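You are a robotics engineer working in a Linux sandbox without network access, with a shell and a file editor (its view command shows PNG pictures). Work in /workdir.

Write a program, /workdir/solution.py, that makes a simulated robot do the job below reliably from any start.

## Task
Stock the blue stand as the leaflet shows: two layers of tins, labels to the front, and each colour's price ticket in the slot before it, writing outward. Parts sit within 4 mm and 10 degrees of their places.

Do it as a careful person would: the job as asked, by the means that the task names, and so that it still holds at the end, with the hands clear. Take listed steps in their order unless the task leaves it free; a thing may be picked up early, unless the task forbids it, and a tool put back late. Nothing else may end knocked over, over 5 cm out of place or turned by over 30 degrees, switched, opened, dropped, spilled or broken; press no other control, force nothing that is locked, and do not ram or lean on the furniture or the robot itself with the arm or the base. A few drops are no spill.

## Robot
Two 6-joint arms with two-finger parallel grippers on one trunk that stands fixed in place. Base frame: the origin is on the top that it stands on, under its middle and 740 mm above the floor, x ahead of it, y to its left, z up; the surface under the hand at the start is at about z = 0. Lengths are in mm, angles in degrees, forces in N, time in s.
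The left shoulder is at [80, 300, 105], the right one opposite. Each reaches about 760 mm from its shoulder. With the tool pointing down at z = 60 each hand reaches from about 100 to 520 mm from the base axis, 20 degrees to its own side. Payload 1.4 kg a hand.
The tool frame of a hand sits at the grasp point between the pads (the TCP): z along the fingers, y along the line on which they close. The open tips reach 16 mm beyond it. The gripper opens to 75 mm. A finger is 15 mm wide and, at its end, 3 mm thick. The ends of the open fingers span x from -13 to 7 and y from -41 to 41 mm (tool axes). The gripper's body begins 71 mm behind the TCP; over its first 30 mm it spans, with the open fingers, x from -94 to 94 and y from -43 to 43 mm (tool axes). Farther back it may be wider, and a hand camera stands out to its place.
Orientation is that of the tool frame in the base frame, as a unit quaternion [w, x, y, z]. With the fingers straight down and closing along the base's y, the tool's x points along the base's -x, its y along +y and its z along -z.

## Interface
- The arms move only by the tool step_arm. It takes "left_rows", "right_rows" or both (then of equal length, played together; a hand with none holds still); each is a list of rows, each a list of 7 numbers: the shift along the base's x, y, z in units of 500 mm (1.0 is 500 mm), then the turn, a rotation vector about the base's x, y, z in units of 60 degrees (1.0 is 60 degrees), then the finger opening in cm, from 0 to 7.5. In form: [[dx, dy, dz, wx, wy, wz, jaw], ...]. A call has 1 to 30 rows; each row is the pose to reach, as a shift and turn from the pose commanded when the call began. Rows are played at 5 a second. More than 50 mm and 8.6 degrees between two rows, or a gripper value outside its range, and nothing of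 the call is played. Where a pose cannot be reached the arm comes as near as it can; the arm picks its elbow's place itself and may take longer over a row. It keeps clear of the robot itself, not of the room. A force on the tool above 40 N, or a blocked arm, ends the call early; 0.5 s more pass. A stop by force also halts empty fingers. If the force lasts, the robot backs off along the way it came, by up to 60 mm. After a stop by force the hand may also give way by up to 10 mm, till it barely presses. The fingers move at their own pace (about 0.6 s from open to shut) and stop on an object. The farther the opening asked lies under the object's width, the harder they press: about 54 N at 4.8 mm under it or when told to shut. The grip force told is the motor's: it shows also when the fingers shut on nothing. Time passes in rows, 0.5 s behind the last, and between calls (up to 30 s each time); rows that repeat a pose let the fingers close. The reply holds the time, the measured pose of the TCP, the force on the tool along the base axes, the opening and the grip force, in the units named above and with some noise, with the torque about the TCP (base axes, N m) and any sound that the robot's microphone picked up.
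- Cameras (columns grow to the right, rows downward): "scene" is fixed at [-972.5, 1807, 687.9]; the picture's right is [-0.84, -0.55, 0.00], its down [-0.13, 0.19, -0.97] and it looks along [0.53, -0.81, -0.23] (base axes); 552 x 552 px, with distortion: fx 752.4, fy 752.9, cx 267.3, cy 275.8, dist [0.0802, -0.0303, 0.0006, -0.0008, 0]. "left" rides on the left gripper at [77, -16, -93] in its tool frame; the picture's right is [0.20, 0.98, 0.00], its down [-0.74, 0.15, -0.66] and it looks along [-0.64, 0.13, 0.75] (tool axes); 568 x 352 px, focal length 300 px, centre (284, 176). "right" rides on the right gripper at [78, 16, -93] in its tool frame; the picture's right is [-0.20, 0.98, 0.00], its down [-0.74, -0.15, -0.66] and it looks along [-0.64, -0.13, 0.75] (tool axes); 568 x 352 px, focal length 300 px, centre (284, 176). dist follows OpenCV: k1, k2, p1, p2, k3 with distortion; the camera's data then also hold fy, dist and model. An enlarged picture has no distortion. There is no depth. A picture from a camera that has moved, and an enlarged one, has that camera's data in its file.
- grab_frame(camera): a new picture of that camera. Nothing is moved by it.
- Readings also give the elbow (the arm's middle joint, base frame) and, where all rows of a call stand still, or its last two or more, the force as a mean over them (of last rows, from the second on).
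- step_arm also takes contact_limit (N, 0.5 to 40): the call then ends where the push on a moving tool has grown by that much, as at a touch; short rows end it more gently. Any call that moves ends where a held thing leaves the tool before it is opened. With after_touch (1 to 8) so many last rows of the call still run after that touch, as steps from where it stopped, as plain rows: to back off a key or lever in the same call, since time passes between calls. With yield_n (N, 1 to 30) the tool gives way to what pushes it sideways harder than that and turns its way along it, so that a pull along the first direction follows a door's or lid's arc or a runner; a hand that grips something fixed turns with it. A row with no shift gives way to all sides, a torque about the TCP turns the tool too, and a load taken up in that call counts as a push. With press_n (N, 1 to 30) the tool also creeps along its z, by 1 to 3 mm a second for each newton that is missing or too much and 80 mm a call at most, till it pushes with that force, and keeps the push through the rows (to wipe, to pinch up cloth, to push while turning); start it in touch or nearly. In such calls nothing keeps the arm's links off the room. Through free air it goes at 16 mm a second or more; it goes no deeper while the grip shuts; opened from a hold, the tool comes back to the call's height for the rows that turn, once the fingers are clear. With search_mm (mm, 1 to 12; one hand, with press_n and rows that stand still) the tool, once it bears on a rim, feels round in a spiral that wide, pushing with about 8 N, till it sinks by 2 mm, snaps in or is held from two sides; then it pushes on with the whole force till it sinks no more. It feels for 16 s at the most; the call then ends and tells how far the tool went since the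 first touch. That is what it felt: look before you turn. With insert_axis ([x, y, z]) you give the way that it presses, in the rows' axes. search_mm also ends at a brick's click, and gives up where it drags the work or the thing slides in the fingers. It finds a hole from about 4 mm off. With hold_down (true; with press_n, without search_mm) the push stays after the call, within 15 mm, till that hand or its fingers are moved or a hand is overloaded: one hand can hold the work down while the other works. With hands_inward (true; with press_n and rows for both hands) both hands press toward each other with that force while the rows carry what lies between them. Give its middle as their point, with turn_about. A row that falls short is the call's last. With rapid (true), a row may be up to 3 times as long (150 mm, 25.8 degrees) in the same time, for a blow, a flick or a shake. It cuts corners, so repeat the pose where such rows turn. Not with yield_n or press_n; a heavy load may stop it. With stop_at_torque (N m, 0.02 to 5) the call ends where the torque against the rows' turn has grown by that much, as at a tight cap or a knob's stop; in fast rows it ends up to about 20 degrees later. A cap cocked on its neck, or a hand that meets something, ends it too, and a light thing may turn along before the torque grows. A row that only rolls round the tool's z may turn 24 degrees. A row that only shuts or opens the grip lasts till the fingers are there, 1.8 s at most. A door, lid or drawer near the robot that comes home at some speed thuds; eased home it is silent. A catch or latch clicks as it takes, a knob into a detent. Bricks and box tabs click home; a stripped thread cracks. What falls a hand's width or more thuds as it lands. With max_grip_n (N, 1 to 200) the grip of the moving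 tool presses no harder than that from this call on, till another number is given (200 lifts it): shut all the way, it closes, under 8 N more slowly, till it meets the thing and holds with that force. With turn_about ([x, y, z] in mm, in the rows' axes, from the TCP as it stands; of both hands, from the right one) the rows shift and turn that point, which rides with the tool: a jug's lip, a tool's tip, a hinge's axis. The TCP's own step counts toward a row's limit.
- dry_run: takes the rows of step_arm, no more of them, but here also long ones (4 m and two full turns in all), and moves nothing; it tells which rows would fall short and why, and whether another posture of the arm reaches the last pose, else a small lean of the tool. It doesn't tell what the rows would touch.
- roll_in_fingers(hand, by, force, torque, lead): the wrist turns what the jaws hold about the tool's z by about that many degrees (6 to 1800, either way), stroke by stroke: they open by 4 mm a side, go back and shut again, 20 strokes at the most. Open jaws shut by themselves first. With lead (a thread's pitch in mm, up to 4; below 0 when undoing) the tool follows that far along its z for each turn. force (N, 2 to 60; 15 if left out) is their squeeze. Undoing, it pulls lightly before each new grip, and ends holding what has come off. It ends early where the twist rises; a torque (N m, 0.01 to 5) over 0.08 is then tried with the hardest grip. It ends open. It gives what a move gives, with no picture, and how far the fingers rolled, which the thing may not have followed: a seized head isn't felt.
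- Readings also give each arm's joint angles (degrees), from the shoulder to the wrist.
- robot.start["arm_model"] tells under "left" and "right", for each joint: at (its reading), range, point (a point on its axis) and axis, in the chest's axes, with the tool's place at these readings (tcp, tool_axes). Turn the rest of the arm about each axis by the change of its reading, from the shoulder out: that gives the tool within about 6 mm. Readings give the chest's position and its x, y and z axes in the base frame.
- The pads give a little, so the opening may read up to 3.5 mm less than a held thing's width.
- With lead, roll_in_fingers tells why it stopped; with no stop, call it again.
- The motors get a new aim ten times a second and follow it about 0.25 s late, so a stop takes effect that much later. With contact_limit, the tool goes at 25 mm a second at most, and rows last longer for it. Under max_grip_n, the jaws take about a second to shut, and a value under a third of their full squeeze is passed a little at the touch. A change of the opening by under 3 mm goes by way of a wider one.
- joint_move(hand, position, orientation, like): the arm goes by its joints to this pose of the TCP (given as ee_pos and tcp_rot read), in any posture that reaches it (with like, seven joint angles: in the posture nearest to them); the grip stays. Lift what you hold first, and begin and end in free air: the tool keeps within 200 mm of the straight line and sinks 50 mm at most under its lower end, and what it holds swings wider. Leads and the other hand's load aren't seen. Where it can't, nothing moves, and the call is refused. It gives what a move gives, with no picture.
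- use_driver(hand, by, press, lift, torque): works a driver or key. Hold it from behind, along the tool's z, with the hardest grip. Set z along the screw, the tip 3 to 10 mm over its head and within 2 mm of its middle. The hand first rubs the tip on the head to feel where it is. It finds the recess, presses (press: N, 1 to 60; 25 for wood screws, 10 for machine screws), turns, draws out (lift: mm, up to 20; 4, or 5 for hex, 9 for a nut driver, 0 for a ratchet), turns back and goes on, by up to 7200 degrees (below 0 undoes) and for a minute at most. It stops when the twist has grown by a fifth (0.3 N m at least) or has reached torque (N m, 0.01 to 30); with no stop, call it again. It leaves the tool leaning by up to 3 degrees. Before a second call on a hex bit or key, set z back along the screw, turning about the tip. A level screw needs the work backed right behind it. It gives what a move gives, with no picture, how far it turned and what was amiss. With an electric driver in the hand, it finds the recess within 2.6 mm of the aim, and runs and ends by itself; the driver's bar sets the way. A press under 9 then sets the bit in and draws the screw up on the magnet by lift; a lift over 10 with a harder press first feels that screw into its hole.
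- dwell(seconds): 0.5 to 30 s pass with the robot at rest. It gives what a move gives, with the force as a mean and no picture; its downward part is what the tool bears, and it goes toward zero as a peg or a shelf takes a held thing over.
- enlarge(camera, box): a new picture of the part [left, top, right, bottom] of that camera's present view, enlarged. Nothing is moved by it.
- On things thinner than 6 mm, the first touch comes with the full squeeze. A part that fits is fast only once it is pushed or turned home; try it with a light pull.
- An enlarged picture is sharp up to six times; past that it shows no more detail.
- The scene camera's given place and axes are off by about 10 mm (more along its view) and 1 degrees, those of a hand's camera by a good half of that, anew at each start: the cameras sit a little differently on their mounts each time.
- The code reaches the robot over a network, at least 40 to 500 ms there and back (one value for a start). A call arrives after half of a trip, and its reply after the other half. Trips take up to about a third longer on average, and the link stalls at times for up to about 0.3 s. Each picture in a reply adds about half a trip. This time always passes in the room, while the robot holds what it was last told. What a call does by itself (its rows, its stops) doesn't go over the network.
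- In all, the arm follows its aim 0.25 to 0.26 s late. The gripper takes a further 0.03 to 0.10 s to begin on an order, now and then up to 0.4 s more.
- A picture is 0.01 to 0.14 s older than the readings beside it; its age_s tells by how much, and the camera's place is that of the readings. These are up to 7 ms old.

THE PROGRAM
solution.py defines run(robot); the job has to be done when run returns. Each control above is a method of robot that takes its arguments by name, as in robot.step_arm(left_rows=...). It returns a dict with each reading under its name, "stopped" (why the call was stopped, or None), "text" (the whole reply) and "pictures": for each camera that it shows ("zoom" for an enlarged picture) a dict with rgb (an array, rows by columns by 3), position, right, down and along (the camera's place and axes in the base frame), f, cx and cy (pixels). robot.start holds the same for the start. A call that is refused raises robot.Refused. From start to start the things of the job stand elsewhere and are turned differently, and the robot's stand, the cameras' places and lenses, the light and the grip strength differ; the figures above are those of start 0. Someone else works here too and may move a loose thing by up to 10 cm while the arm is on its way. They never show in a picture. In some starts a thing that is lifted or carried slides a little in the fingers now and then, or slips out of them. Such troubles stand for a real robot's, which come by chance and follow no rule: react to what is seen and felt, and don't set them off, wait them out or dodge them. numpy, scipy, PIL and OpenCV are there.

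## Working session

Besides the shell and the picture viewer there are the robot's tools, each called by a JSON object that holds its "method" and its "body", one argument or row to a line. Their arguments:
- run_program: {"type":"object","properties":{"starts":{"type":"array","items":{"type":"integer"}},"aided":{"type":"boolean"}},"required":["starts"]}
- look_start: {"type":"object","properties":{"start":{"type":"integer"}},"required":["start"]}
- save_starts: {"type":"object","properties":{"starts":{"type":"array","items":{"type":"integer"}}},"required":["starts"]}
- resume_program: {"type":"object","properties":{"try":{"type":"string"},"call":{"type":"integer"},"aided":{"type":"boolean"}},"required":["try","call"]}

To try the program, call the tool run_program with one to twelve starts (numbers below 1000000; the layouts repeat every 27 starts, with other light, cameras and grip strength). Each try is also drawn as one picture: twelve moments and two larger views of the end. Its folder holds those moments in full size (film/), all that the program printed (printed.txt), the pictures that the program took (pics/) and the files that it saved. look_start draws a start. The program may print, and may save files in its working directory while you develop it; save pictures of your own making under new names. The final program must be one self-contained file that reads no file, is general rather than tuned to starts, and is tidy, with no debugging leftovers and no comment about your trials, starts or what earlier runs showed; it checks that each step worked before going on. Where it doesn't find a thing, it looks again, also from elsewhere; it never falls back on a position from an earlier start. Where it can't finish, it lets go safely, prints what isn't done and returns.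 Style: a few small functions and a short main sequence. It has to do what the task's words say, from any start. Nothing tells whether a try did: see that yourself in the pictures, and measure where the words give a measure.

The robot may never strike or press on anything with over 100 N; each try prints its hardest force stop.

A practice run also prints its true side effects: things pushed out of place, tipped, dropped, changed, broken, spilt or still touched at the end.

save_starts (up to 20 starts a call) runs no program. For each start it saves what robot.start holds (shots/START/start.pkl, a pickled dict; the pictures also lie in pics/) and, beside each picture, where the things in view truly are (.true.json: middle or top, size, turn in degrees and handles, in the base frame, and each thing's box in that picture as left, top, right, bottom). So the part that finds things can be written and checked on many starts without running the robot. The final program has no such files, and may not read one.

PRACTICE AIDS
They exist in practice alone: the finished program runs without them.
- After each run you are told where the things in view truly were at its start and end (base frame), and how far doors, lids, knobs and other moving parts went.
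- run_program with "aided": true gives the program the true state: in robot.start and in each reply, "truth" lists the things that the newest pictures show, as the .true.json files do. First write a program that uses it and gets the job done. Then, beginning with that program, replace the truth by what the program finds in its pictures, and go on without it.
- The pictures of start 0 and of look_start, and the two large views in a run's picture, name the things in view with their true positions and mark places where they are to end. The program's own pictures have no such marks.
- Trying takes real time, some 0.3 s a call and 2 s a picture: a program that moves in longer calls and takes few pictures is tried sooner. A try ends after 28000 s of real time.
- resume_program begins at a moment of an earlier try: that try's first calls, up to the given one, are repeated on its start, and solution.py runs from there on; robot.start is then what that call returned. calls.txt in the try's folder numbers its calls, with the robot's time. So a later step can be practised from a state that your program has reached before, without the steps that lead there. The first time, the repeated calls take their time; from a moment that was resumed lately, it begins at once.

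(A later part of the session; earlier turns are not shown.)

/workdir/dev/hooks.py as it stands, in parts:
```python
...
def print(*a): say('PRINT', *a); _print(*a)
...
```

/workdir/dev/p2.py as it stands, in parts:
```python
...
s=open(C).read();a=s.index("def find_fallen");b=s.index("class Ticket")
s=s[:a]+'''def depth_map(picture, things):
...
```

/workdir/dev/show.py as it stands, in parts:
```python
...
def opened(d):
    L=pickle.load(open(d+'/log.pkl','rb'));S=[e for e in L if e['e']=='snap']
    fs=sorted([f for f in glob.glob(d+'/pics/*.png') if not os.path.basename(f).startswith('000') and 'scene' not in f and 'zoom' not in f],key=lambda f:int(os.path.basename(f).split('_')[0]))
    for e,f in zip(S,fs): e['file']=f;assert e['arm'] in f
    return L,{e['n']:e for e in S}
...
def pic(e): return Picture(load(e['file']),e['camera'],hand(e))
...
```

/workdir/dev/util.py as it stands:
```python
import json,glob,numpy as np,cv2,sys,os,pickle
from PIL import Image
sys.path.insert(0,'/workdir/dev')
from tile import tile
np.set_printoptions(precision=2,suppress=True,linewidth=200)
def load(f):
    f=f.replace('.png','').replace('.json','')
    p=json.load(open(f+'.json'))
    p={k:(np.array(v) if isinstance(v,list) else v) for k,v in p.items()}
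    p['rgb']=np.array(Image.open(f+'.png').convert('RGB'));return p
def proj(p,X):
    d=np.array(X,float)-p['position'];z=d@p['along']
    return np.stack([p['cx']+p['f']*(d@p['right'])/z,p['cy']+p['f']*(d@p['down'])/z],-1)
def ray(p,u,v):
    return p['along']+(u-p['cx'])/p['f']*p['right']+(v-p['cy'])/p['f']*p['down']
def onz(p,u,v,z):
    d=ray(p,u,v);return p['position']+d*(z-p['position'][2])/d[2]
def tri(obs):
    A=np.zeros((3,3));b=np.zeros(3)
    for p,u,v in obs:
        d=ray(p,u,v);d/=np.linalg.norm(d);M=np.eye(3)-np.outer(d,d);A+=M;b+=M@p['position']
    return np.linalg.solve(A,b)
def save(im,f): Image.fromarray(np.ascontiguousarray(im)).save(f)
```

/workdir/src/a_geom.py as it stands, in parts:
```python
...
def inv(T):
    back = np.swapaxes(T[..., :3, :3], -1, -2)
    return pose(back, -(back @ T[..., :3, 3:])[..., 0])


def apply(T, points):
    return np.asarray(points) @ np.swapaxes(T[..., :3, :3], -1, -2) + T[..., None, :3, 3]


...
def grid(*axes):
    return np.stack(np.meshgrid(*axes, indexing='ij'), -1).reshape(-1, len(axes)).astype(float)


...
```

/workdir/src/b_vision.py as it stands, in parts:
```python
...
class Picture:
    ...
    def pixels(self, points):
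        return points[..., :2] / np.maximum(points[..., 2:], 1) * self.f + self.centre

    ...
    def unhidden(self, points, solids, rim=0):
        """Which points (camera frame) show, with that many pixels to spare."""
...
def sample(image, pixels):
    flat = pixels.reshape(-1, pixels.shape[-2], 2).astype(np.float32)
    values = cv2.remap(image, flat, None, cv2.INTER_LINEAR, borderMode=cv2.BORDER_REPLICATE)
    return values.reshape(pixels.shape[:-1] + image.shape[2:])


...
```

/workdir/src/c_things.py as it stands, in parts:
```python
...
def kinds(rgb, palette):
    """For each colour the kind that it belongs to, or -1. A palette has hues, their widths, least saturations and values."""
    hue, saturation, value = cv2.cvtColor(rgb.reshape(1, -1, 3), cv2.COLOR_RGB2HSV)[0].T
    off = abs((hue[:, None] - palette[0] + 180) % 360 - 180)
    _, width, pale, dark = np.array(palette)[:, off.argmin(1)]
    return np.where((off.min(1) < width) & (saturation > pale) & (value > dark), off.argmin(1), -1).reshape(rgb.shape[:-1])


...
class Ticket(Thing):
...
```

View /workdir/dev/a.png

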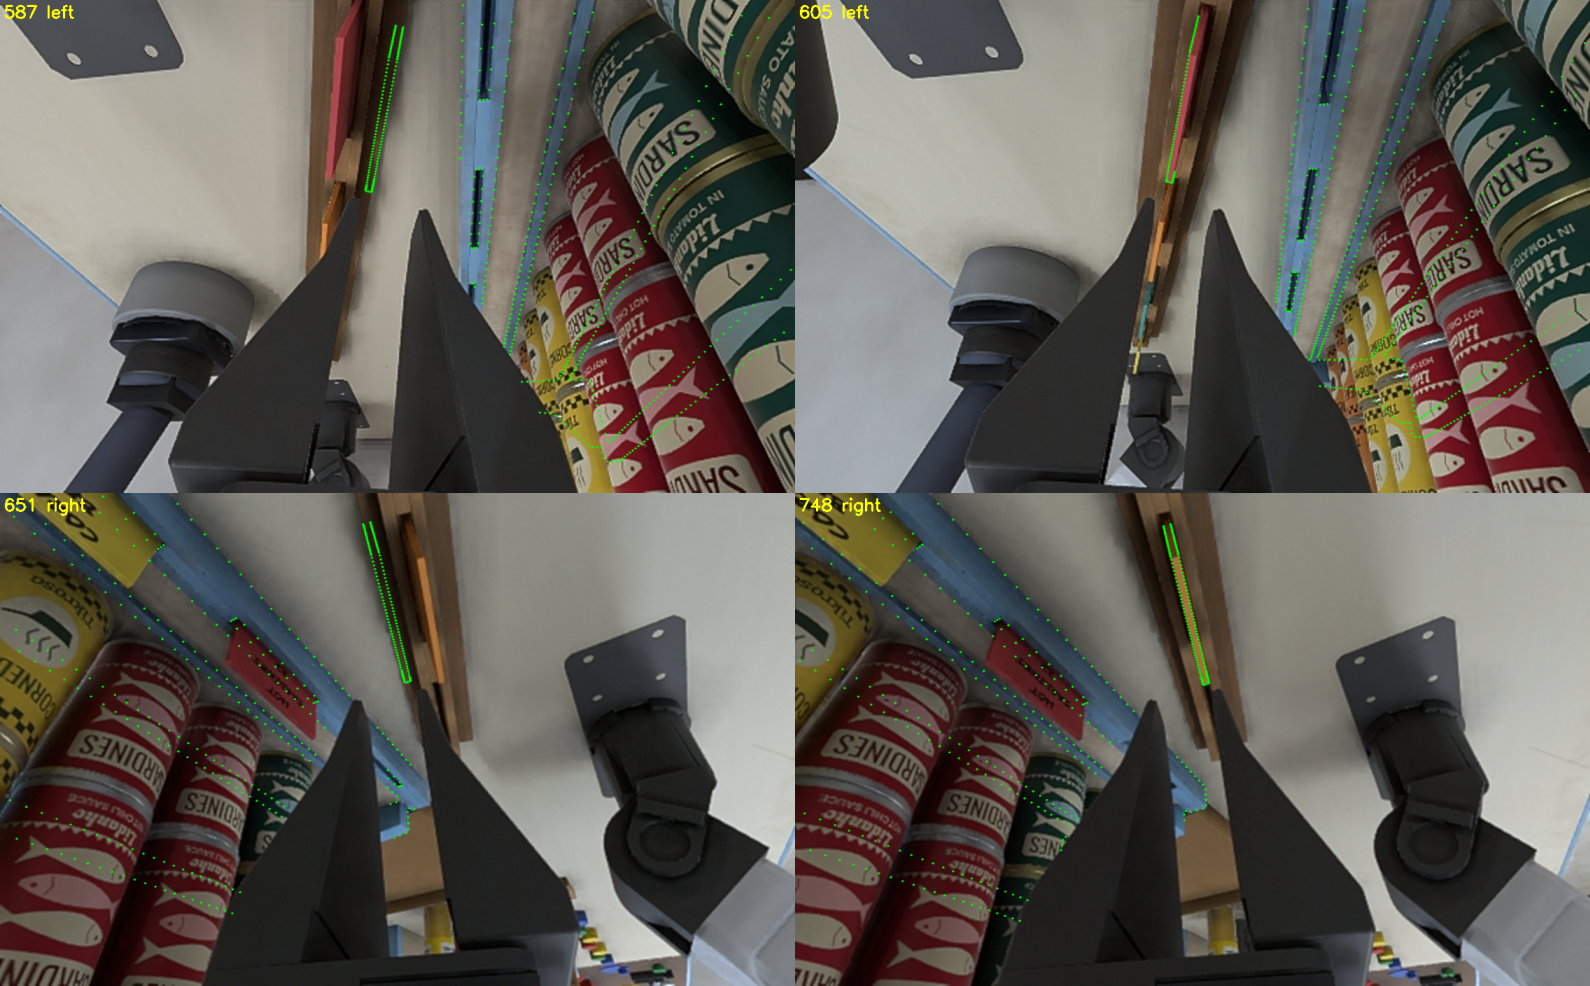

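```bash
cd /workdir; export OMP_NUM_THREADS=1 PYTHONPATH=$PYTHONPATH:dev; cat dev/lib.py; cat > dev/g1.py <<'E'
from truth import *
np.set_printoptions(precision=2,suppress=True,linewidth=200)
R=[]
for d in sorted(glob.glob('runs/020_*')+glob.glob('runs/019_*')+glob.glob('runs/018_*')):
    try: L,S=opened(d)
    except Exception as x: print(d,x);continue
    for f in L:
        if f['e']=='fit' and f['shape']=='Ticket' and f['ok']:
            e=S[f['n']];p=pic(e);M=inv(p.camera)@f['pose']
            eye=inv(M)[:3,3]
            pts=apply(M,np.vstack([grid([0],np.arange(-30,31,2),[23]),grid([0],np.arange(-30,31,4),[20,17,14])]))
            pts=pts[p.unhidden(pts,p.hand,2)]
            c=(kinds(sample(p.rgb,p.pixels(pts)),Ticket.PALETTE)==f['kind']).mean() if len(pts) else -1
            R.append((c,d,f['n'],f['kind'],f['held'],round(f['ok'],2),len(pts),f['least'],eye.round()))
R.sort(key=lambda r:r[0]);print(len(R),np.percentile([r[0] for r in R],[5,10,25,50]))
for r in R[:50]: print(*r)
E
python3 dev/g1.py
```

```text
import sys;sys.path.insert(0,'/workdir/dev')
from util import *
import time
for f in sorted(glob.glob('/workdir/src/[a-z]_*.py')): exec(compile(open(f).read(),f,'exec'))
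def fingers(gap):
    v = np.vstack([box((-11, 0, 15), (5, 3, 16)), box((-88, 0, -80), (14, 22, -62))]) + [0, gap / 2, 0]
    return [v, v * [1, -1, 1]]
BASE={'left':shift(60,300,105),'right':shift(60,-300,105)}
def draw(pic,M,edges,ok=None,k=2,im=None):
    if im is None: im=cv2.resize(pic.rgb.clip(0,255).astype(np.uint8),None,fx=k,fy=k,interpolation=cv2.INTER_CUBIC)
    for i,u in enumerate(pic.pixels(apply(M,edges[:,:3]))):
        if abs(u).max()<3000: cv2.circle(im,tuple(np.round(((u+.5)*k-.5)*8).astype(int)),8,(0,255,0) if ok is None or len(ok)!=len(edges) or ok[i] else (255,0,0),-1,cv2.LINE_AA,3)
    return im
KIND={'sardine tin':0,'chili sardine tin':1,'corned beef tin':2,'meat loaf tin':3}
def things(L):
    T={}
    for e in L:
        t=e['truth'];t=t['things'] if isinstance(t,dict) else t
        for a in t or []: T[tuple(a['centre'])]=a
    return list(T.values())
def cam_of(e,x):
    k=4+12*(e['arm']=='right');mt=e['mount']@from_vector(x[k+6:k+12]);S=shift(*x[:3])@turn(2,x[3])
    C=S@inv(e['M']) if 'M' in e else links(BASE[e['arm']],e['q']+x[k:k+6])[-1]@mt
    return C,mt
Q=[];_refine=refine
def refine(*a):
    r=_refine(*a);Q.append((r[2].sum(),r[2].mean()));return r
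767 [0.61 0.62 0.85 0.97]
-1 runs/018_start2 101 0 True 1 0 25 [-20. 125.  80.]
-1 runs/018_start2 103 0 True 1 0 25 [-21. 124.  80.]
0.0 runs/020_start192 587 1 False 0.52 79 25 [  1. 107. 171.]
0.0 runs/020_start192 651 3 False 0.54 79 25 [   1. -109.  176.]
0.0 runs/020_start192 660 3 False 0.55 79 25 [  1. 120. 162.]
0.0 runs/020_start192 668 3 False 0.83 79 25 [   2. -109.  177.]
0.0 runs/020_start192 675 3 False 0.53 79 25 [   2. -126.  168.]
0.0 runs/020_start192 684 3 False 0.79 79 25 [  2. 116. 164.]
0.0 runs/020_start192 690 3 False 0.53 79 25 [  2. 118. 162.]
0.0 runs/020_start192 697 3 False 0.55 79 25 [   1. -111.  175.]
0.0 runs/020_start192 705 3 False 0.54 79 25 [   2. -111.  178.]
0.0 runs/020_start192 713 3 False 0.53 79 25 [  1. 119. 165.]
0.11392405063291139 runs/020_start200 46 1 False 0.68 79 50 [  73. -268.  262.]
0.379746835443038 runs/020_start194 805 3 False 0.99 79 25 [  15. -125.  168.]
0.4050632911392405 runs/018_start2 17 3 False 1 79 50 [ 76. 114. 324.]
0.4177215189873418 runs/020_start189 48 3 False 0.76 79 50 [ 102. -265.  301.]
0.4810126582278481 runs/018_start4 23 2 False 1 79 50 [-91. 270. 294.]
0.5 runs/020_start214 585 3 True 1.0 28 25 [ -22. -105.   91.]
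0.5189873417721519 runs/018_start2 23 2 False 1 79 50 [ 97. 287. 294.]
0.5189873417721519 runs/019_start110 17 3 False 1 79 50 [ 77. 112. 329.]
0.5189873417721519 runs/019_start133 2336 3 False 1 79 50 [109. -47. 216.]
0.5316455696202531 runs/020_start189 17 2 False 0.97 79 50 [-83. 180. 331.]
0.5316455696202531 runs/020_start194 54 3 False 1.0 79 50 [ -63. -226.  169.]
0.5443037974683544 runs/019_start133 1699 2 False 1 79 50 [-148.  286.  162.]
0.5443037974683544 runs/019_start133 2645 3 False 1 79 50 [ -50. -245.  205.]
0.5517241379310345 runs/020_start189 610 3 True 0.99 29 25 [ -19. -102.   97.]
0.5569620253164557 runs/020_start191 580 2 False 1.0 79 25 [ -15. -127.  172.]
0.5666666666666667 runs/018_start0 114 3 True 1 30 25 [ -11. -103.   97.]
0.5675675675675675 runs/020_start198 17 3 False 0.95 74 50 [ 97. 329. 415.]
0.5822784810126582 runs/019_start133 997 2 False 1 79 50 [-166.  300.  207.]
0.5849056603773585 runs/019_start133 3185 3 False 1 53 50 [-210.   48.  196.]
0.6 runs/018_start4 66 2 True 1 5 25 [ -9. 148.  49.]
0.6 runs/020_start194 814 3 True 0.97 30 25 [ -10. -105.  100.]
0.6071428571428571 runs/020_start214 583 3 True 0.83 28 25 [ -24. -106.   90.]
0.6075949367088608 runs/018_start2 79 2 False 1 79 25 [ -17. -133.  179.]
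0.6075949367088608 runs/019_start108 25 3 False 1 79 50 [175. 361. 278.]
0.6075949367088608 runs/019_start111 54 1 False 1 79 50 [ 243. -110.  169.]
0.6075949367088608 runs/019_start114 26 3 False 1 79 50 [214.  35. 200.]
0.6075949367088608 runs/019_start121 25 2 False 1 79 50 [173. 209. 243.]
0.6075949367088608 runs/019_start133 54 2 False 1 79 50 [224.  -2. 190.]
0.6075949367088608 runs/019_start133 54 3 False 1 79 50 [ 220. -201.  187.]
0.6075949367088608 runs/019_start133 862 3 False 1 79 50 [157. -70. 143.]
0.6075949367088608 runs/019_start133 1351 2 False 1 79 50 [139. 133. 220.]
0.6075949367088608 runs/019_start133 1463 2 False 1 79 50 [147. -17. 203.]
0.6075949367088608 runs/019_start133 1477 2 False 1 79 50 [133. 127. 209.]
0.6075949367088608 runs/019_start133 1581 3 False 1 79 50 [ 125. -123.  229.]
0.6075949367088608 runs/019_start133 1801 2 False 1 79 50 [118. -71. 195.]
0.6075949367088608 runs/019_start133 1902 2 False 1 79 50 [-176.  248.  171.]
0.6075949367088608 runs/019_start133 2044 2 False 1 79 50 [ 165. -165.  140.]
0.6075949367088608 runs/019_start133 2135 2 False 1 79 50 [ 189. -116.  207.]
```

```bash
cd /workdir; export OMP_NUM_THREADS=1 PYTHONPATH=$PYTHONPATH:dev; for s in 195 200 202; do echo == $s; grep -v "miss \[" runs/020_start$s/say.txt | grep -v "hold \[" | grep -n "DROP\|DOUBT\|PRINT\|search Tin .* \['" | cut -c1-210 | head -24; done
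```

```text
== 195
9: 402 147 DROP orange tin at y 378, z 130 (-115.2 378.3 130.4 y17.3 t1.0)
11: 405 149 PRINT take: it slipped out of the fingers
21: 538 204 DROP yellow tin at y 442, z 192 (62.7 442.1 192.3 y-7.3 t11.0)
22: 541 206 PRINT leave: it slipped out of the fingers
26: 601 225 search Tin 6 views [[4, 4, 4, 4], [1, 1, 1, 1]] ['(129.6 490.9 28.3 y-83.3 t89.3)']
59:1218 498 DROP red tin at y -276, z 210 (-77.6 -276.4 210.8 y-23.3 t19.4)
60:1221 500 PRINT leave: it slipped out of the fingers
64:1242 509 search Tin 1 views [[4, 4, 4, 4], [1, 1, 1, 1]] ['(129.6 490.9 28.3 y-83.3 t89.3)', '(-118.8 -387.9 33.1 y-13.3 t90.7)']
73:1469 579 search Tin 2 views [[4, 4, 4, 4], [1, 1, 1, 1]] ['(129.6 490.9 28.3 y-83.3 t89.3)']
76:1527 598 DOUBT ALL [('yellow tin at y 490, z 28', '(129.6 490.9 28.3 y-83.3 t89.3)')]
83:1746 651 search Tin 12 views [[4, 4, 4, 4], [1, 1, 1, 1]] ['(129.8 493.5 29.0 y-82.5 t89.8)']
84:1746 651 DOUBT ALL [('yellow tin at y 493, z 28', '(129.8 493.5 29.0 y-82.5 t89.8)')]
91:1808 660 search Tin 1 views [[4, 4, 4, 4], [1, 1, 1, 1]] ['(130.3 494.2 26.0 y-83.2 t88.7)']
92:1808 660 DOUBT ALL [('yellow tin at y 494, z 25', '(130.3 494.2 26.0 y-83.2 t88.7)')]
99:1937 688 search Tin 6 views [[4, 4, 4, 4], [1, 1, 1, 1]] ['(130.9 491.9 26.5 y-83.7 t88.9)']
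100:1937 688 DOUBT ALL [('yellow tin at y 491, z 26', '(130.9 491.9 26.5 y-83.7 t88.9)')]
107:1999 698 search Tin 1 views [[4, 4, 4, 4], [1, 1, 1, 1]] ['(129.5 491.4 28.9 y-83.1 t89.6)']
108:1999 698 PRINT stopped: the yellow tin at y -27, z 149 cannot be placed
109:2007 699 PRINT not done: yellow tin at y -27, z 149
110:2007 699 PRINT not done: green ticket at y 166, z 30
111:2007 699 PRINT not done: red ticket at y 55, z 30
112:2007 699 PRINT not done: yellow ticket at y -55, z 30
113:2007 699 PRINT not done: orange ticket at y -166, z 30
== 200
26: 697 290 DROP red tin at y -71, z 202 (43.0 -71.1 202.1 y-6.9 t14.1)
27: 699 292 PRINT leave: it slipped out of the fingers
31: 785 318 search Tin 6 views [[4, 4, 4, 4], [1, 1, 1, 1]] ['(28.1 22.8 104.7 y32.5 t115.0)']
33: 817 328 PRINT leave: something is in the way
34: 830 335 PRINT leave: something is in the way
35: 841 341 PRINT leave: something is in the way
37: 866 354 DOUBT ALL [('red tin at y 22, z 104', '(28.1 22.8 104.7 y32.5 t115.0)')]
53:1005 396 search Tin 11 views [[4, 4, 4, 4], [1, 1, 1, 1]] ['(8.6 89.6 48.7 y-95.9 t90.8)']
54:1005 396 DOUBT ALL [('red tin at y 89, z 48', '(8.6 89.6 48.7 y-95.9 t90.8)')]
70:1132 425 search Tin 8 views [[4, 4, 4, 4], [1, 1, 1, 1]] ['(9.3 89.8 46.9 y-93.4 t91.4)']
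71:1132 425 DOUBT ALL [('red tin at y 89, z 46', '(9.3 89.8 46.9 y-93.4 t91.4)')]
87:1278 458 search Tin 11 views [[4, 4, 4, 4], [1, 1, 1, 1]] ['(8.3 89.7 49.0 y-97.7 t89.8)']
88:1278 458 DOUBT ALL [('red tin at y 89, z 48', '(8.3 89.7 49.0 y-97.7 t89.8)')]
104:1422 494 search Tin 12 views [[4, 4, 4, 4], [1, 1, 1, 1]] ['(6.6 88.5 51.3 y-101.8 t87.4)']
105:1422 494 DOUBT ALL [('red tin at y 88, z 51', '(6.6 88.5 51.3 y-101.8 t87.4)')]
121:1575 529 search Tin 9 views [[4, 4, 4, 4], [1, 1, 1, 1]] ['(6.3 88.5 52.1 y-103.2 t86.9)']
122:1575 529 PRINT stopped: the red tin at y 83, z 61 cannot be placed
123:1586 531 PRINT not done: red tin at y 83, z 61
124:1586 531 PRINT not done: red tin at y 27, z 61
125:1586 531 PRINT not done: green tin at y 194, z 149
126:1586 531 PRINT not done: green tin at y 138, z 149
127:1586 531 PRINT not done: red tin at y 83, z 149
128:1586 531 PRINT not done: red tin at y 27, z 149
129:1586 531 PRINT not done: yellow tin at y -27, z 149
== 202
7: 290 101 DROP orange tin at y 85, z 127 (-22.1 85.1 127.9 y10.1 t0.7)
9: 293 103 PRINT take: it slipped out of the fingers
13: 316 111 search Tin 2 views [[4, 4, 4, 4], [1, 1, 1, 1]] ['(13.7 150.6 42.0 y26.5 t87.4)']
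17: 384 138 PRINT take: something is in the way
21: 471 162 search Tin 5 views [[4, 4, 4, 4], [1, 1, 1, 1]] ['(12.0 94.7 45.0 y-2.5 t90.1)']
34: 829 275 DOUBT ALL [('orange tin at y 99, z 44', '(16.7 99.5 44.9 y-177.9 t90.3)')]
52: 988 314 search Tin 11 views [[4, 4, 4, 4], [1, 1, 1, 1]] ['(16.9 99.7 43.6 y171.2 t88.7)']
53: 988 314 DOUBT ALL [('orange tin at y 99, z 43', '(16.9 99.7 43.6 y171.2 t88.7)')]
71:1096 337 search Tin 7 views [[4, 4, 4, 4], [1, 1, 1, 1]] ['(16.8 99.2 43.7 y173.3 t89.0)']
72:1096 337 DOUBT ALL [('orange tin at y 99, z 43', '(16.8 99.2 43.7 y173.3 t89.0)')]
90:1301 390 search Tin 18 views [[4, 4, 4, 4], [1, 1, 1, 1]] ['(16.8 99.2 44.3 y177.8 t89.7)']
91:1301 390 DOUBT ALL [('orange tin at y 99, z 44', '(16.8 99.2 44.3 y177.8 t89.7)')]
109:1426 418 search Tin 9 views [[4, 4, 4, 4], [1, 1, 1, 1]] ['(17.1 99.8 42.9 y172.2 t88.8)']
110:1426 418 PRINT stopped: the orange tin at y -194, z 61 cannot be placed
111:1434 419 PRINT not done: green tin at y 138, z 61
112:1434 419 PRINT not done: red tin at y 83, z 61
113:1434 419 PRINT not done: orange tin at y -138, z 61
114:1434 419 PRINT not done: orange tin at y -194, z 61
115:1434 419 PRINT not done: green tin at y 194, z 149
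116:1434 419 PRINT not done: green tin at y 138, z 149
117:1434 419 PRINT not done: red tin at y 83, z 149
118:1434 419 PRINT not done: red tin at y 27, z 149
119:1434 419 PRINT not done: yellow tin at y -27, z 149
120:1434 419 PRINT not done: yellow tin at y -83, z 149
```

```bash
cd /workdir; export OMP_NUM_THREADS=1 PYTHONPATH=$PYTHONPATH:dev; python3 dev/show.py runs/020_start195 dev/a.png 2 1.3 -224 -659; python3 dev/show.py runs/020_start200 dev/b.png 2 1.3 -317 -395;  python3 dev/show.py runs/020_start202 dev/c.png 2 1.3 -110 -313; python3 -c "
from PIL import Image
import numpy as np
Image.fromarray(np.vstack([np.array(Image.open('dev/%s.png'%n)) for n in 'abc'])).save('dev/m0.png')"; sed -n '/DROP orange/,/search Tin 5/p' runs/020_start202/say.txt | cut -c1-200; sed -n '/DROP red/,/DOUBT/p' runs/020_start200/say.txt | cut -c1-200
```

```text
 290 101 DROP orange tin at y 85, z 127 (-22.1 85.1 127.9 y10.1 t0.7)
 293 103 take r Tin orange (0.0 83.7 61.4 y10.0 t0.0) tilt 20 False gap 0.2
 293 103 PRINT take: it slipped out of the fingers
 294 104    forget orange tin at y 83, z 61 30
 294 104 inspect 0 views []
 294 104 search Ticket 0 views [[4, 4, 4, 3], [1, 1, 1, 1]] []
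 316 111 search Tin 2 views [[4, 4, 4, 4], [1, 1, 1, 1]] ['(13.7 150.6 42.0 y26.5 t87.4)']
 346 119    hold [ 0.5 -0.1  0.7  0.7  0.2 -0.4] (205, 0.85) touch [-0.1 -0.4  0.2]
 346 119 take l Tin orange (13.7 150.6 42.0 y26.5 t87.4) tilt -76 True gap 52.9
 349 121    hold [ 0.1 -0.  -0.4 -0.   0.1 -0. ] (194, 0.8) touch [-0.1  0.3  0.2]
 353 124    hold [ 0.1 -0.1 -0.2 -0.2  0.  -0.3] (191, 0.78) touch [-0.2  0.1 -0.2]
 357 126       miss [ 0.1  2.3 -1.6] F [2.8, -5.0, 2.4]
 359 128       miss [-0.6  1.  -2. ] F [0.6, -0.7, 1.6]
 362 130       miss [-0.4 -1.1 -2.3] F [-1.5, 4.8, -1.1]
 365 132       miss [-0.4 -1.4 -2.1] F [1.3, 0.1, 0.3]
 368 135    left at (8.3 0.3 44.8 y177.8 t89.8) (246, 0.86) relay 
 384 138 take l Tin orange (8.3 0.3 44.8 y177.8 t89.8) tilt -62 False gap 74.8
 384 138 PRINT take: something is in the way
 426 148    forget orange tin at y -1, z 43 100
 426 148 take r Tin orange (8.9 -1.4 43.5 y-177.8 t90.3) tilt 76 False gap 74.9
 426 148 search Ticket 0 views [[4, 4, 4, 3], [1, 1, 1, 1]] []
 471 162 search Tin 5 views [[4, 4, 4, 4], [1, 1, 1, 1]] ['(12.0 94.7 45.0 y-2.5 t90.1)']
 697 290 DROP red tin at y -71, z 202 (43.0 -71.1 202.1 y-6.9 t14.1)
 699 292 PRINT leave: it slipped out of the fingers
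 700 293    forget red tin at y -329, z 47 30
 729 302 inspect 3 views [[2.3], [4.5], [2.0]]
 729 302 search Ticket 0 views [[4, 3, 4, 4], [1, 1, 1, 1]] []
 785 318 search Tin 6 views [[4, 4, 4, 4], [1, 1, 1, 1]] ['(28.1 22.8 104.7 y32.5 t115.0)']
 810 325    hold [-0.3  1.2 -0.4 -0.3 -0.4 -0.1] (186, 0.89) touch [-0.1 -0.1  0.2]
 810 325 take l Tin red (-1.8 87.4 59.2 y3.7 t0.3) tilt 28 True gap 52.6
 814 327    hold [-0.1 -0.  -0.  -0.   0.1 -0.2] (189, 0.9) touch [0.  0.2 0.3]
 817 328 PRINT leave: something is in the way
 824 332    hold [-0.2  1.   0.2  3.6  0.9 -0.5] (176, 0.88) touch [-0.7 -0.2  0.1]
 827 334    hold [ 0.  -0.   0.   0.  -0.1  0. ] (173, 0.86) touch [0.2 0.2 0.4]
 830 335 PRINT leave: something is in the way
 835 338    hold [ 0.2 -1.4  0.1 -4.5 -1.1 -0.2] (188, 0.88) touch [0.3 0.2 0.4]
 838 340    hold [ 0.1 -0.1 -0.1  0.  -0.   0.1] (189, 0.89) touch [-0.6 -0.2  0.2]
 841 341 PRINT leave: something is in the way
 851 345    hold [-1.8  5.1  1.4 16.5  6.1 -1.7] (56, 0.27) touch [0. 0. 0.]
 856 347    hold [ 0.3 -0.4  0.2 -0.4 -0.2  0. ] (115, 0.71) touch [0. 0. 0.]
 858 349    hold [-0.3  0.2  0.   0.1  0.3 -0.3] (99, 0.62) touch [0. 0. 0.]
 863 351       miss [ 0.2 -0.6  0.1] F [0.5, -0.1, 0.5]
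 866 354    left at (24.7 429.4 48.1 y55.8 t0.5) (158, 0.91) relay 
 866 354 DOUBT ALL [('red tin at y 22, z 104', '(28.1 22.8 104.7 y32.5 t115.0)')]
```

View /workdir/dev/m0.png

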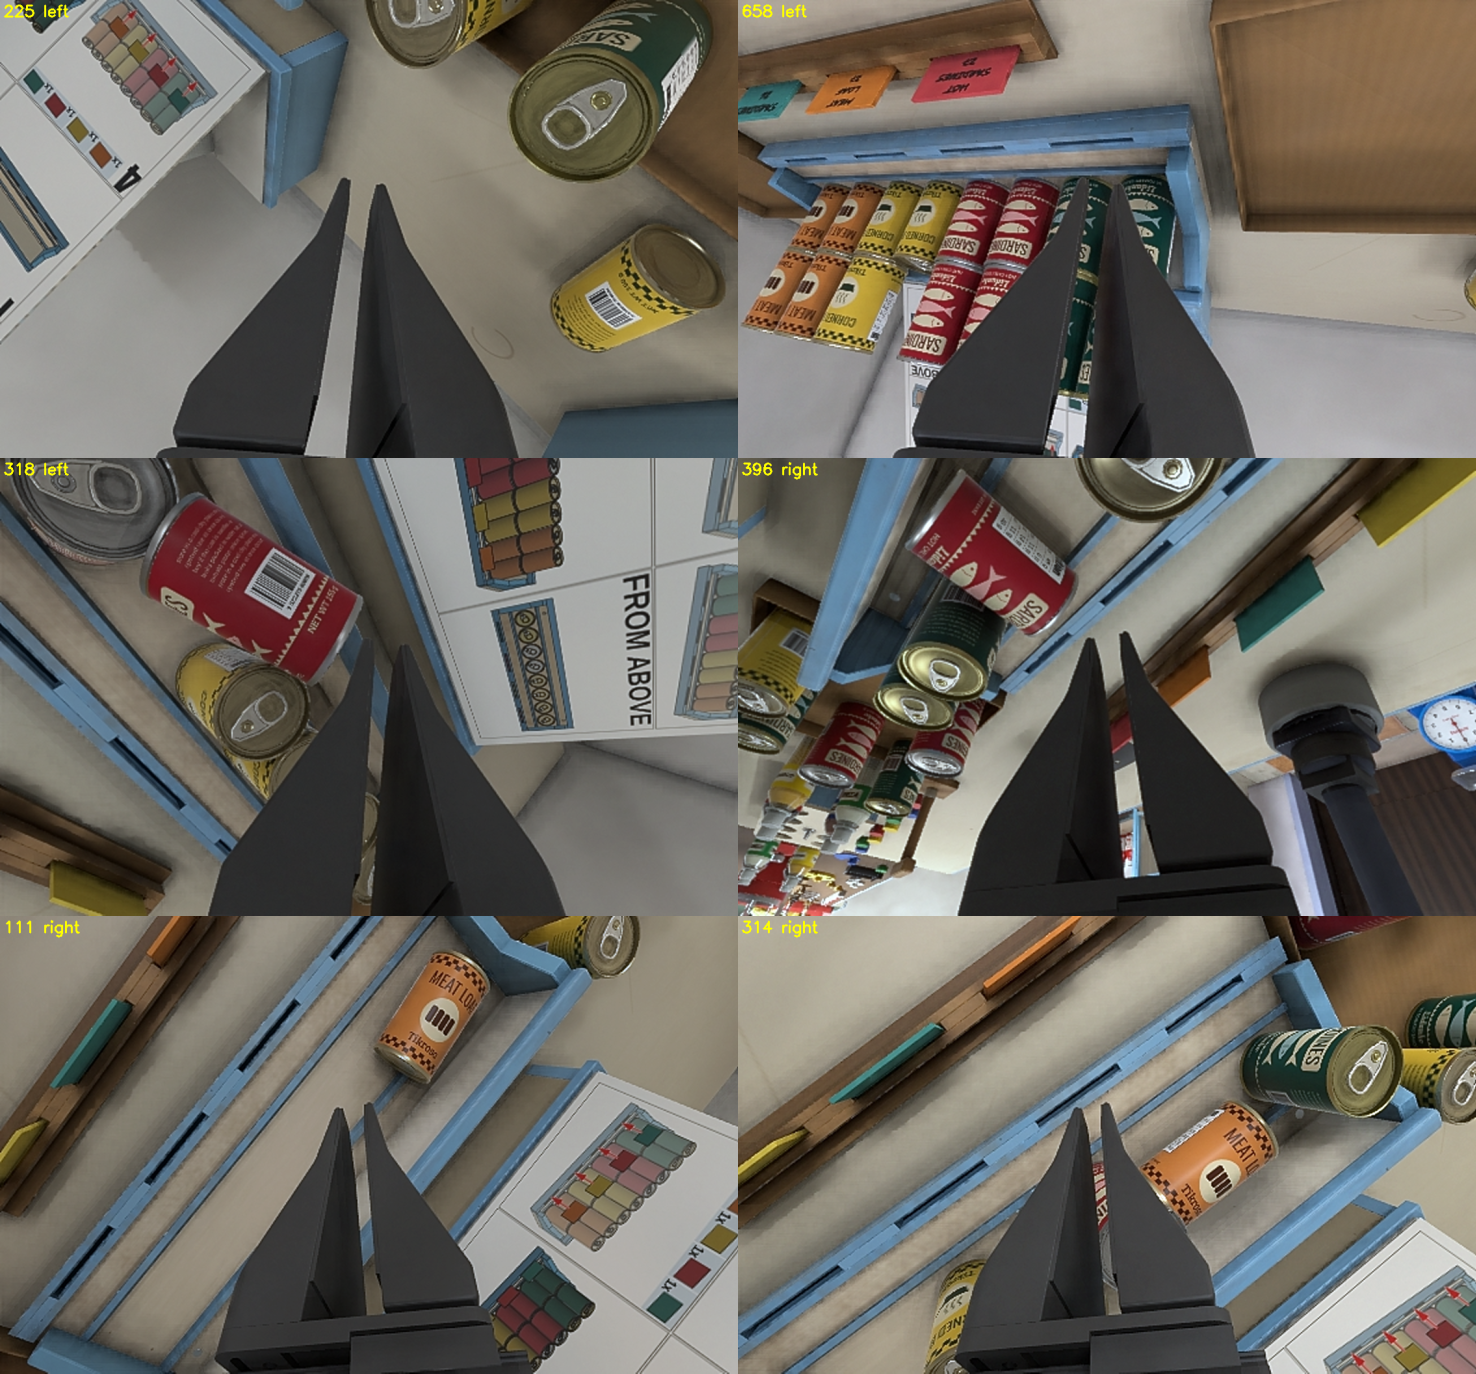

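```bash
cd /workdir; cat dev/fake.py dev/ed.py; cat dev/lay.py | head -30
```

```text
# planner test without pictures: python3 dev/fake.py [t] starts...
from lay import *
TR=[(0,-84,-370,-35),(0,64,-454,-22),(1,-82,-287,-28),(1,-8,-328,-23),(1,-9,-412,69),(2,-84,-452,-21),(3,66,-286,33),(3,66,-370,50)]
TL=[(0,-59,445,22),(0,84,359,59),(1,-65,280,45),(2,84,275,-61),(2,9,319,-9),(2,89,441,4),(3,14,402,-17),(3,-62,364,14)]
def full(s):
    sy,T=layout(s);out=[]
    for tp,sg in ((TR,-1),(TL,1)):
        tp=np.array(tp,float);A=[t for t in T if t.pose[1,3]*sg>0];z=np.array([complex(*t.pose[:2,3]) for t in A]);w=tp[:,1]+1j*tp[:,2];best=None
        for a in np.arange(-15,16,1.):
            r=np.exp(1j*a*DEG)
            for i in np.nonzero(tp[:,0]==A[0].kind)[0]:
                p=(w-w[i])*r+z[0];e=sum(abs(p[tp[:,0]==t.kind]-zz).min() for t,zz in zip(A,z))
                if best is None or e<best[0]: best=e,p,a
        out+=[Tin(int(k),shift(p.real,p.imag,47.75)@turn(2,(y+best[2])*DEG)) for (k,_,_,y),p in zip(tp,best[1])]
    A={tuple(a['centre']):a for f in glob.glob(f'shots/{s}/pics/*.true.json') for t in [json.load(open(f))] for a in (t['things'] if isinstance(t,dict) else t) if 'ticket' in a['name']}
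    A=sorted(A.values(),key=lambda a:-a['centre'][1]);T=shift(A[0]['centre'][0]-310,A[0]['centre'][1]-sy,29)@turn(2,(A[0]['yaw']+90)*DEG)
    i=min(range(4),key=lambda i:abs(T[1,3]+(i-1.5)*100)) if norm(np.subtract(A[0]['centre'],A[-1]['centre']))<290 else 0
    return sy,out+[Ticket(k,T@shift(y=(i-j)*100)) for j,k in enumerate((1,3,0,2))]
class R: pass
def make(s,seed=0):
    rg=np.random.default_rng(s+100*seed);sy,tins=full(s);rb=R();rb.start=pickle.load(open(f'shots/{s}/start.pkl','rb'));job=Job(rb);job.things=tins;st=dict(rows=0,ops=[],minc=99)
    for arm in job.arms:
        arm.params=USUAL.copy();arm.params[:2]=float(os.environ.get('BX',63+rg.normal()*8))-60-5,-sy-50+rg.normal()*4;arm.params[9:12]=rg.normal(size=3)*2.5*DEG;arm.sights=[1];arm.reading=arm.aim=PARKED
        def play(aims,arm=arm,**o):
            T=links(arm.nominal,np.vstack([arm.aim,aims]))[-1];d=to_vector(inv(T[:-1])@T[1:]);assert norm(d[:,:3]).max()<50 and norm(d[:,3:]).max()<8.6*DEG and len(aims)<=30,(norm(d[:,:3]).max(),norm(d[:,3:]).max()/DEG,len(aims))
            arm.reading=arm.aim=aims[-1];st['rows']+=len(aims)+4;arm.gap=max(arm.jaw,53 if not hasattr(job,'cur') else job.cur.WIDTH)
            if arm.held: arm.held.pose=arm.tool@inv(arm.hold)
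        arm.play=play;arm.snap=lambda things:type('P',(),dict(hand=[],camera=np.eye(4)))
    job.discover=job.locate=job.measure=job.catch_up=job.forget=job.check_hold=lambda *a:None
    def search(*a): raise KeyError('no way')
    job.doubt_all=search;take=job.take;choose=job.choose
    def tk(arm,thing,hold):
        job.cur=thing;st['ops'].append('%s%s%d'%('grYO'[thing.kind],arm.name[0].upper(),round(np.arctan2(-hold[2,0],-hold[2,2])/DEG))+'F'*thing.fallen);return take(arm,thing,hold)
    def ch(goal,spare):
        if spare<4: st['ops'].append('!')
        job.goal=goal;job.before=list(job.things);return choose(goal,spare)
    job.take=tk;job.choose=ch
    return job,st,sy
Thing.fit=lambda *a:True
PLAY*=0;SAG*=0
def goals():
    lower, upper = ([Tin(k // 2, shift(0, (3.5 - k) * PITCH, z)) for k in range(8)] for z in LEVELS[1:])
    return lower,upper,[Ticket(k, Ticket(k, shift(SLOT_X, y, Ticket.LEVEL)).at_rest()) for k, y in enumerate(SLOT_YS)]
if __name__=='__main__':
  only=sys.argv[1]=='t'
  for s in map(int,sys.argv[1+only:]):
    job,st,sy=make(s,int(os.environ.get('SEED',0)));t0=time.time();G=goals()
    if only: job.things=G[0]+G[1]+job.things[-4:]
    try:
        for g in G: job.stages.append(farthest_first(g,job.arms) if g is not G[2] else tightest_first(g,job.arms,job.things));job.fill();st['ops'].append('|')
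        r='ok'
    except (Trouble,KeyError) as e: r='FAIL %s %s'%(e,job.goal)
    print(s,sy,r,len(st['ops']),'%ds cpu %ds'%(st['rows']/5,time.time()-t0),' '.join(st['ops']),flush=True)
def sub(f,a,b):
    f='/workdir/'+f;s=open(f).read();assert s.count(a)==1,(s.count(a),a);open(f,'w').write(s.replace(a,b))
from lib import *
# complete layouts (stand frame) from the saved truths
STANDY={}
def layout(s):
    T={}
    for f in glob.glob(f'shots/{s}/pics/*.true.json'):
        t=json.load(open(f));t=t['things'] if isinstance(t,dict) else t
        for a in t: T[tuple(a['centre'])]=a
    tin=[a for a in T.values() if 'tin' in a['name']];ymin=min(a['centre'][1] for a in tin);sy=round((ymin+455)/50)*50
    out=[Tin(KIND[a['name']],shift(a['centre'][0]-310,a['centre'][1]-sy,47.75)@turn(2,(a['yaw']+90)*DEG)) for a in tin]
    return sy,out
if __name__=='__main__':
    for s in [0,2,3,5,12,14]:
        sy,T=layout(s);print(s,sy,[(t.kind,*t.pose[:2,3].astype(int).tolist(),round(yaw(t.pose)/DEG)) for t in sorted(T,key=lambda t:(t.pose[1,3]>0,t.kind,yaw(t.pose)))])
```

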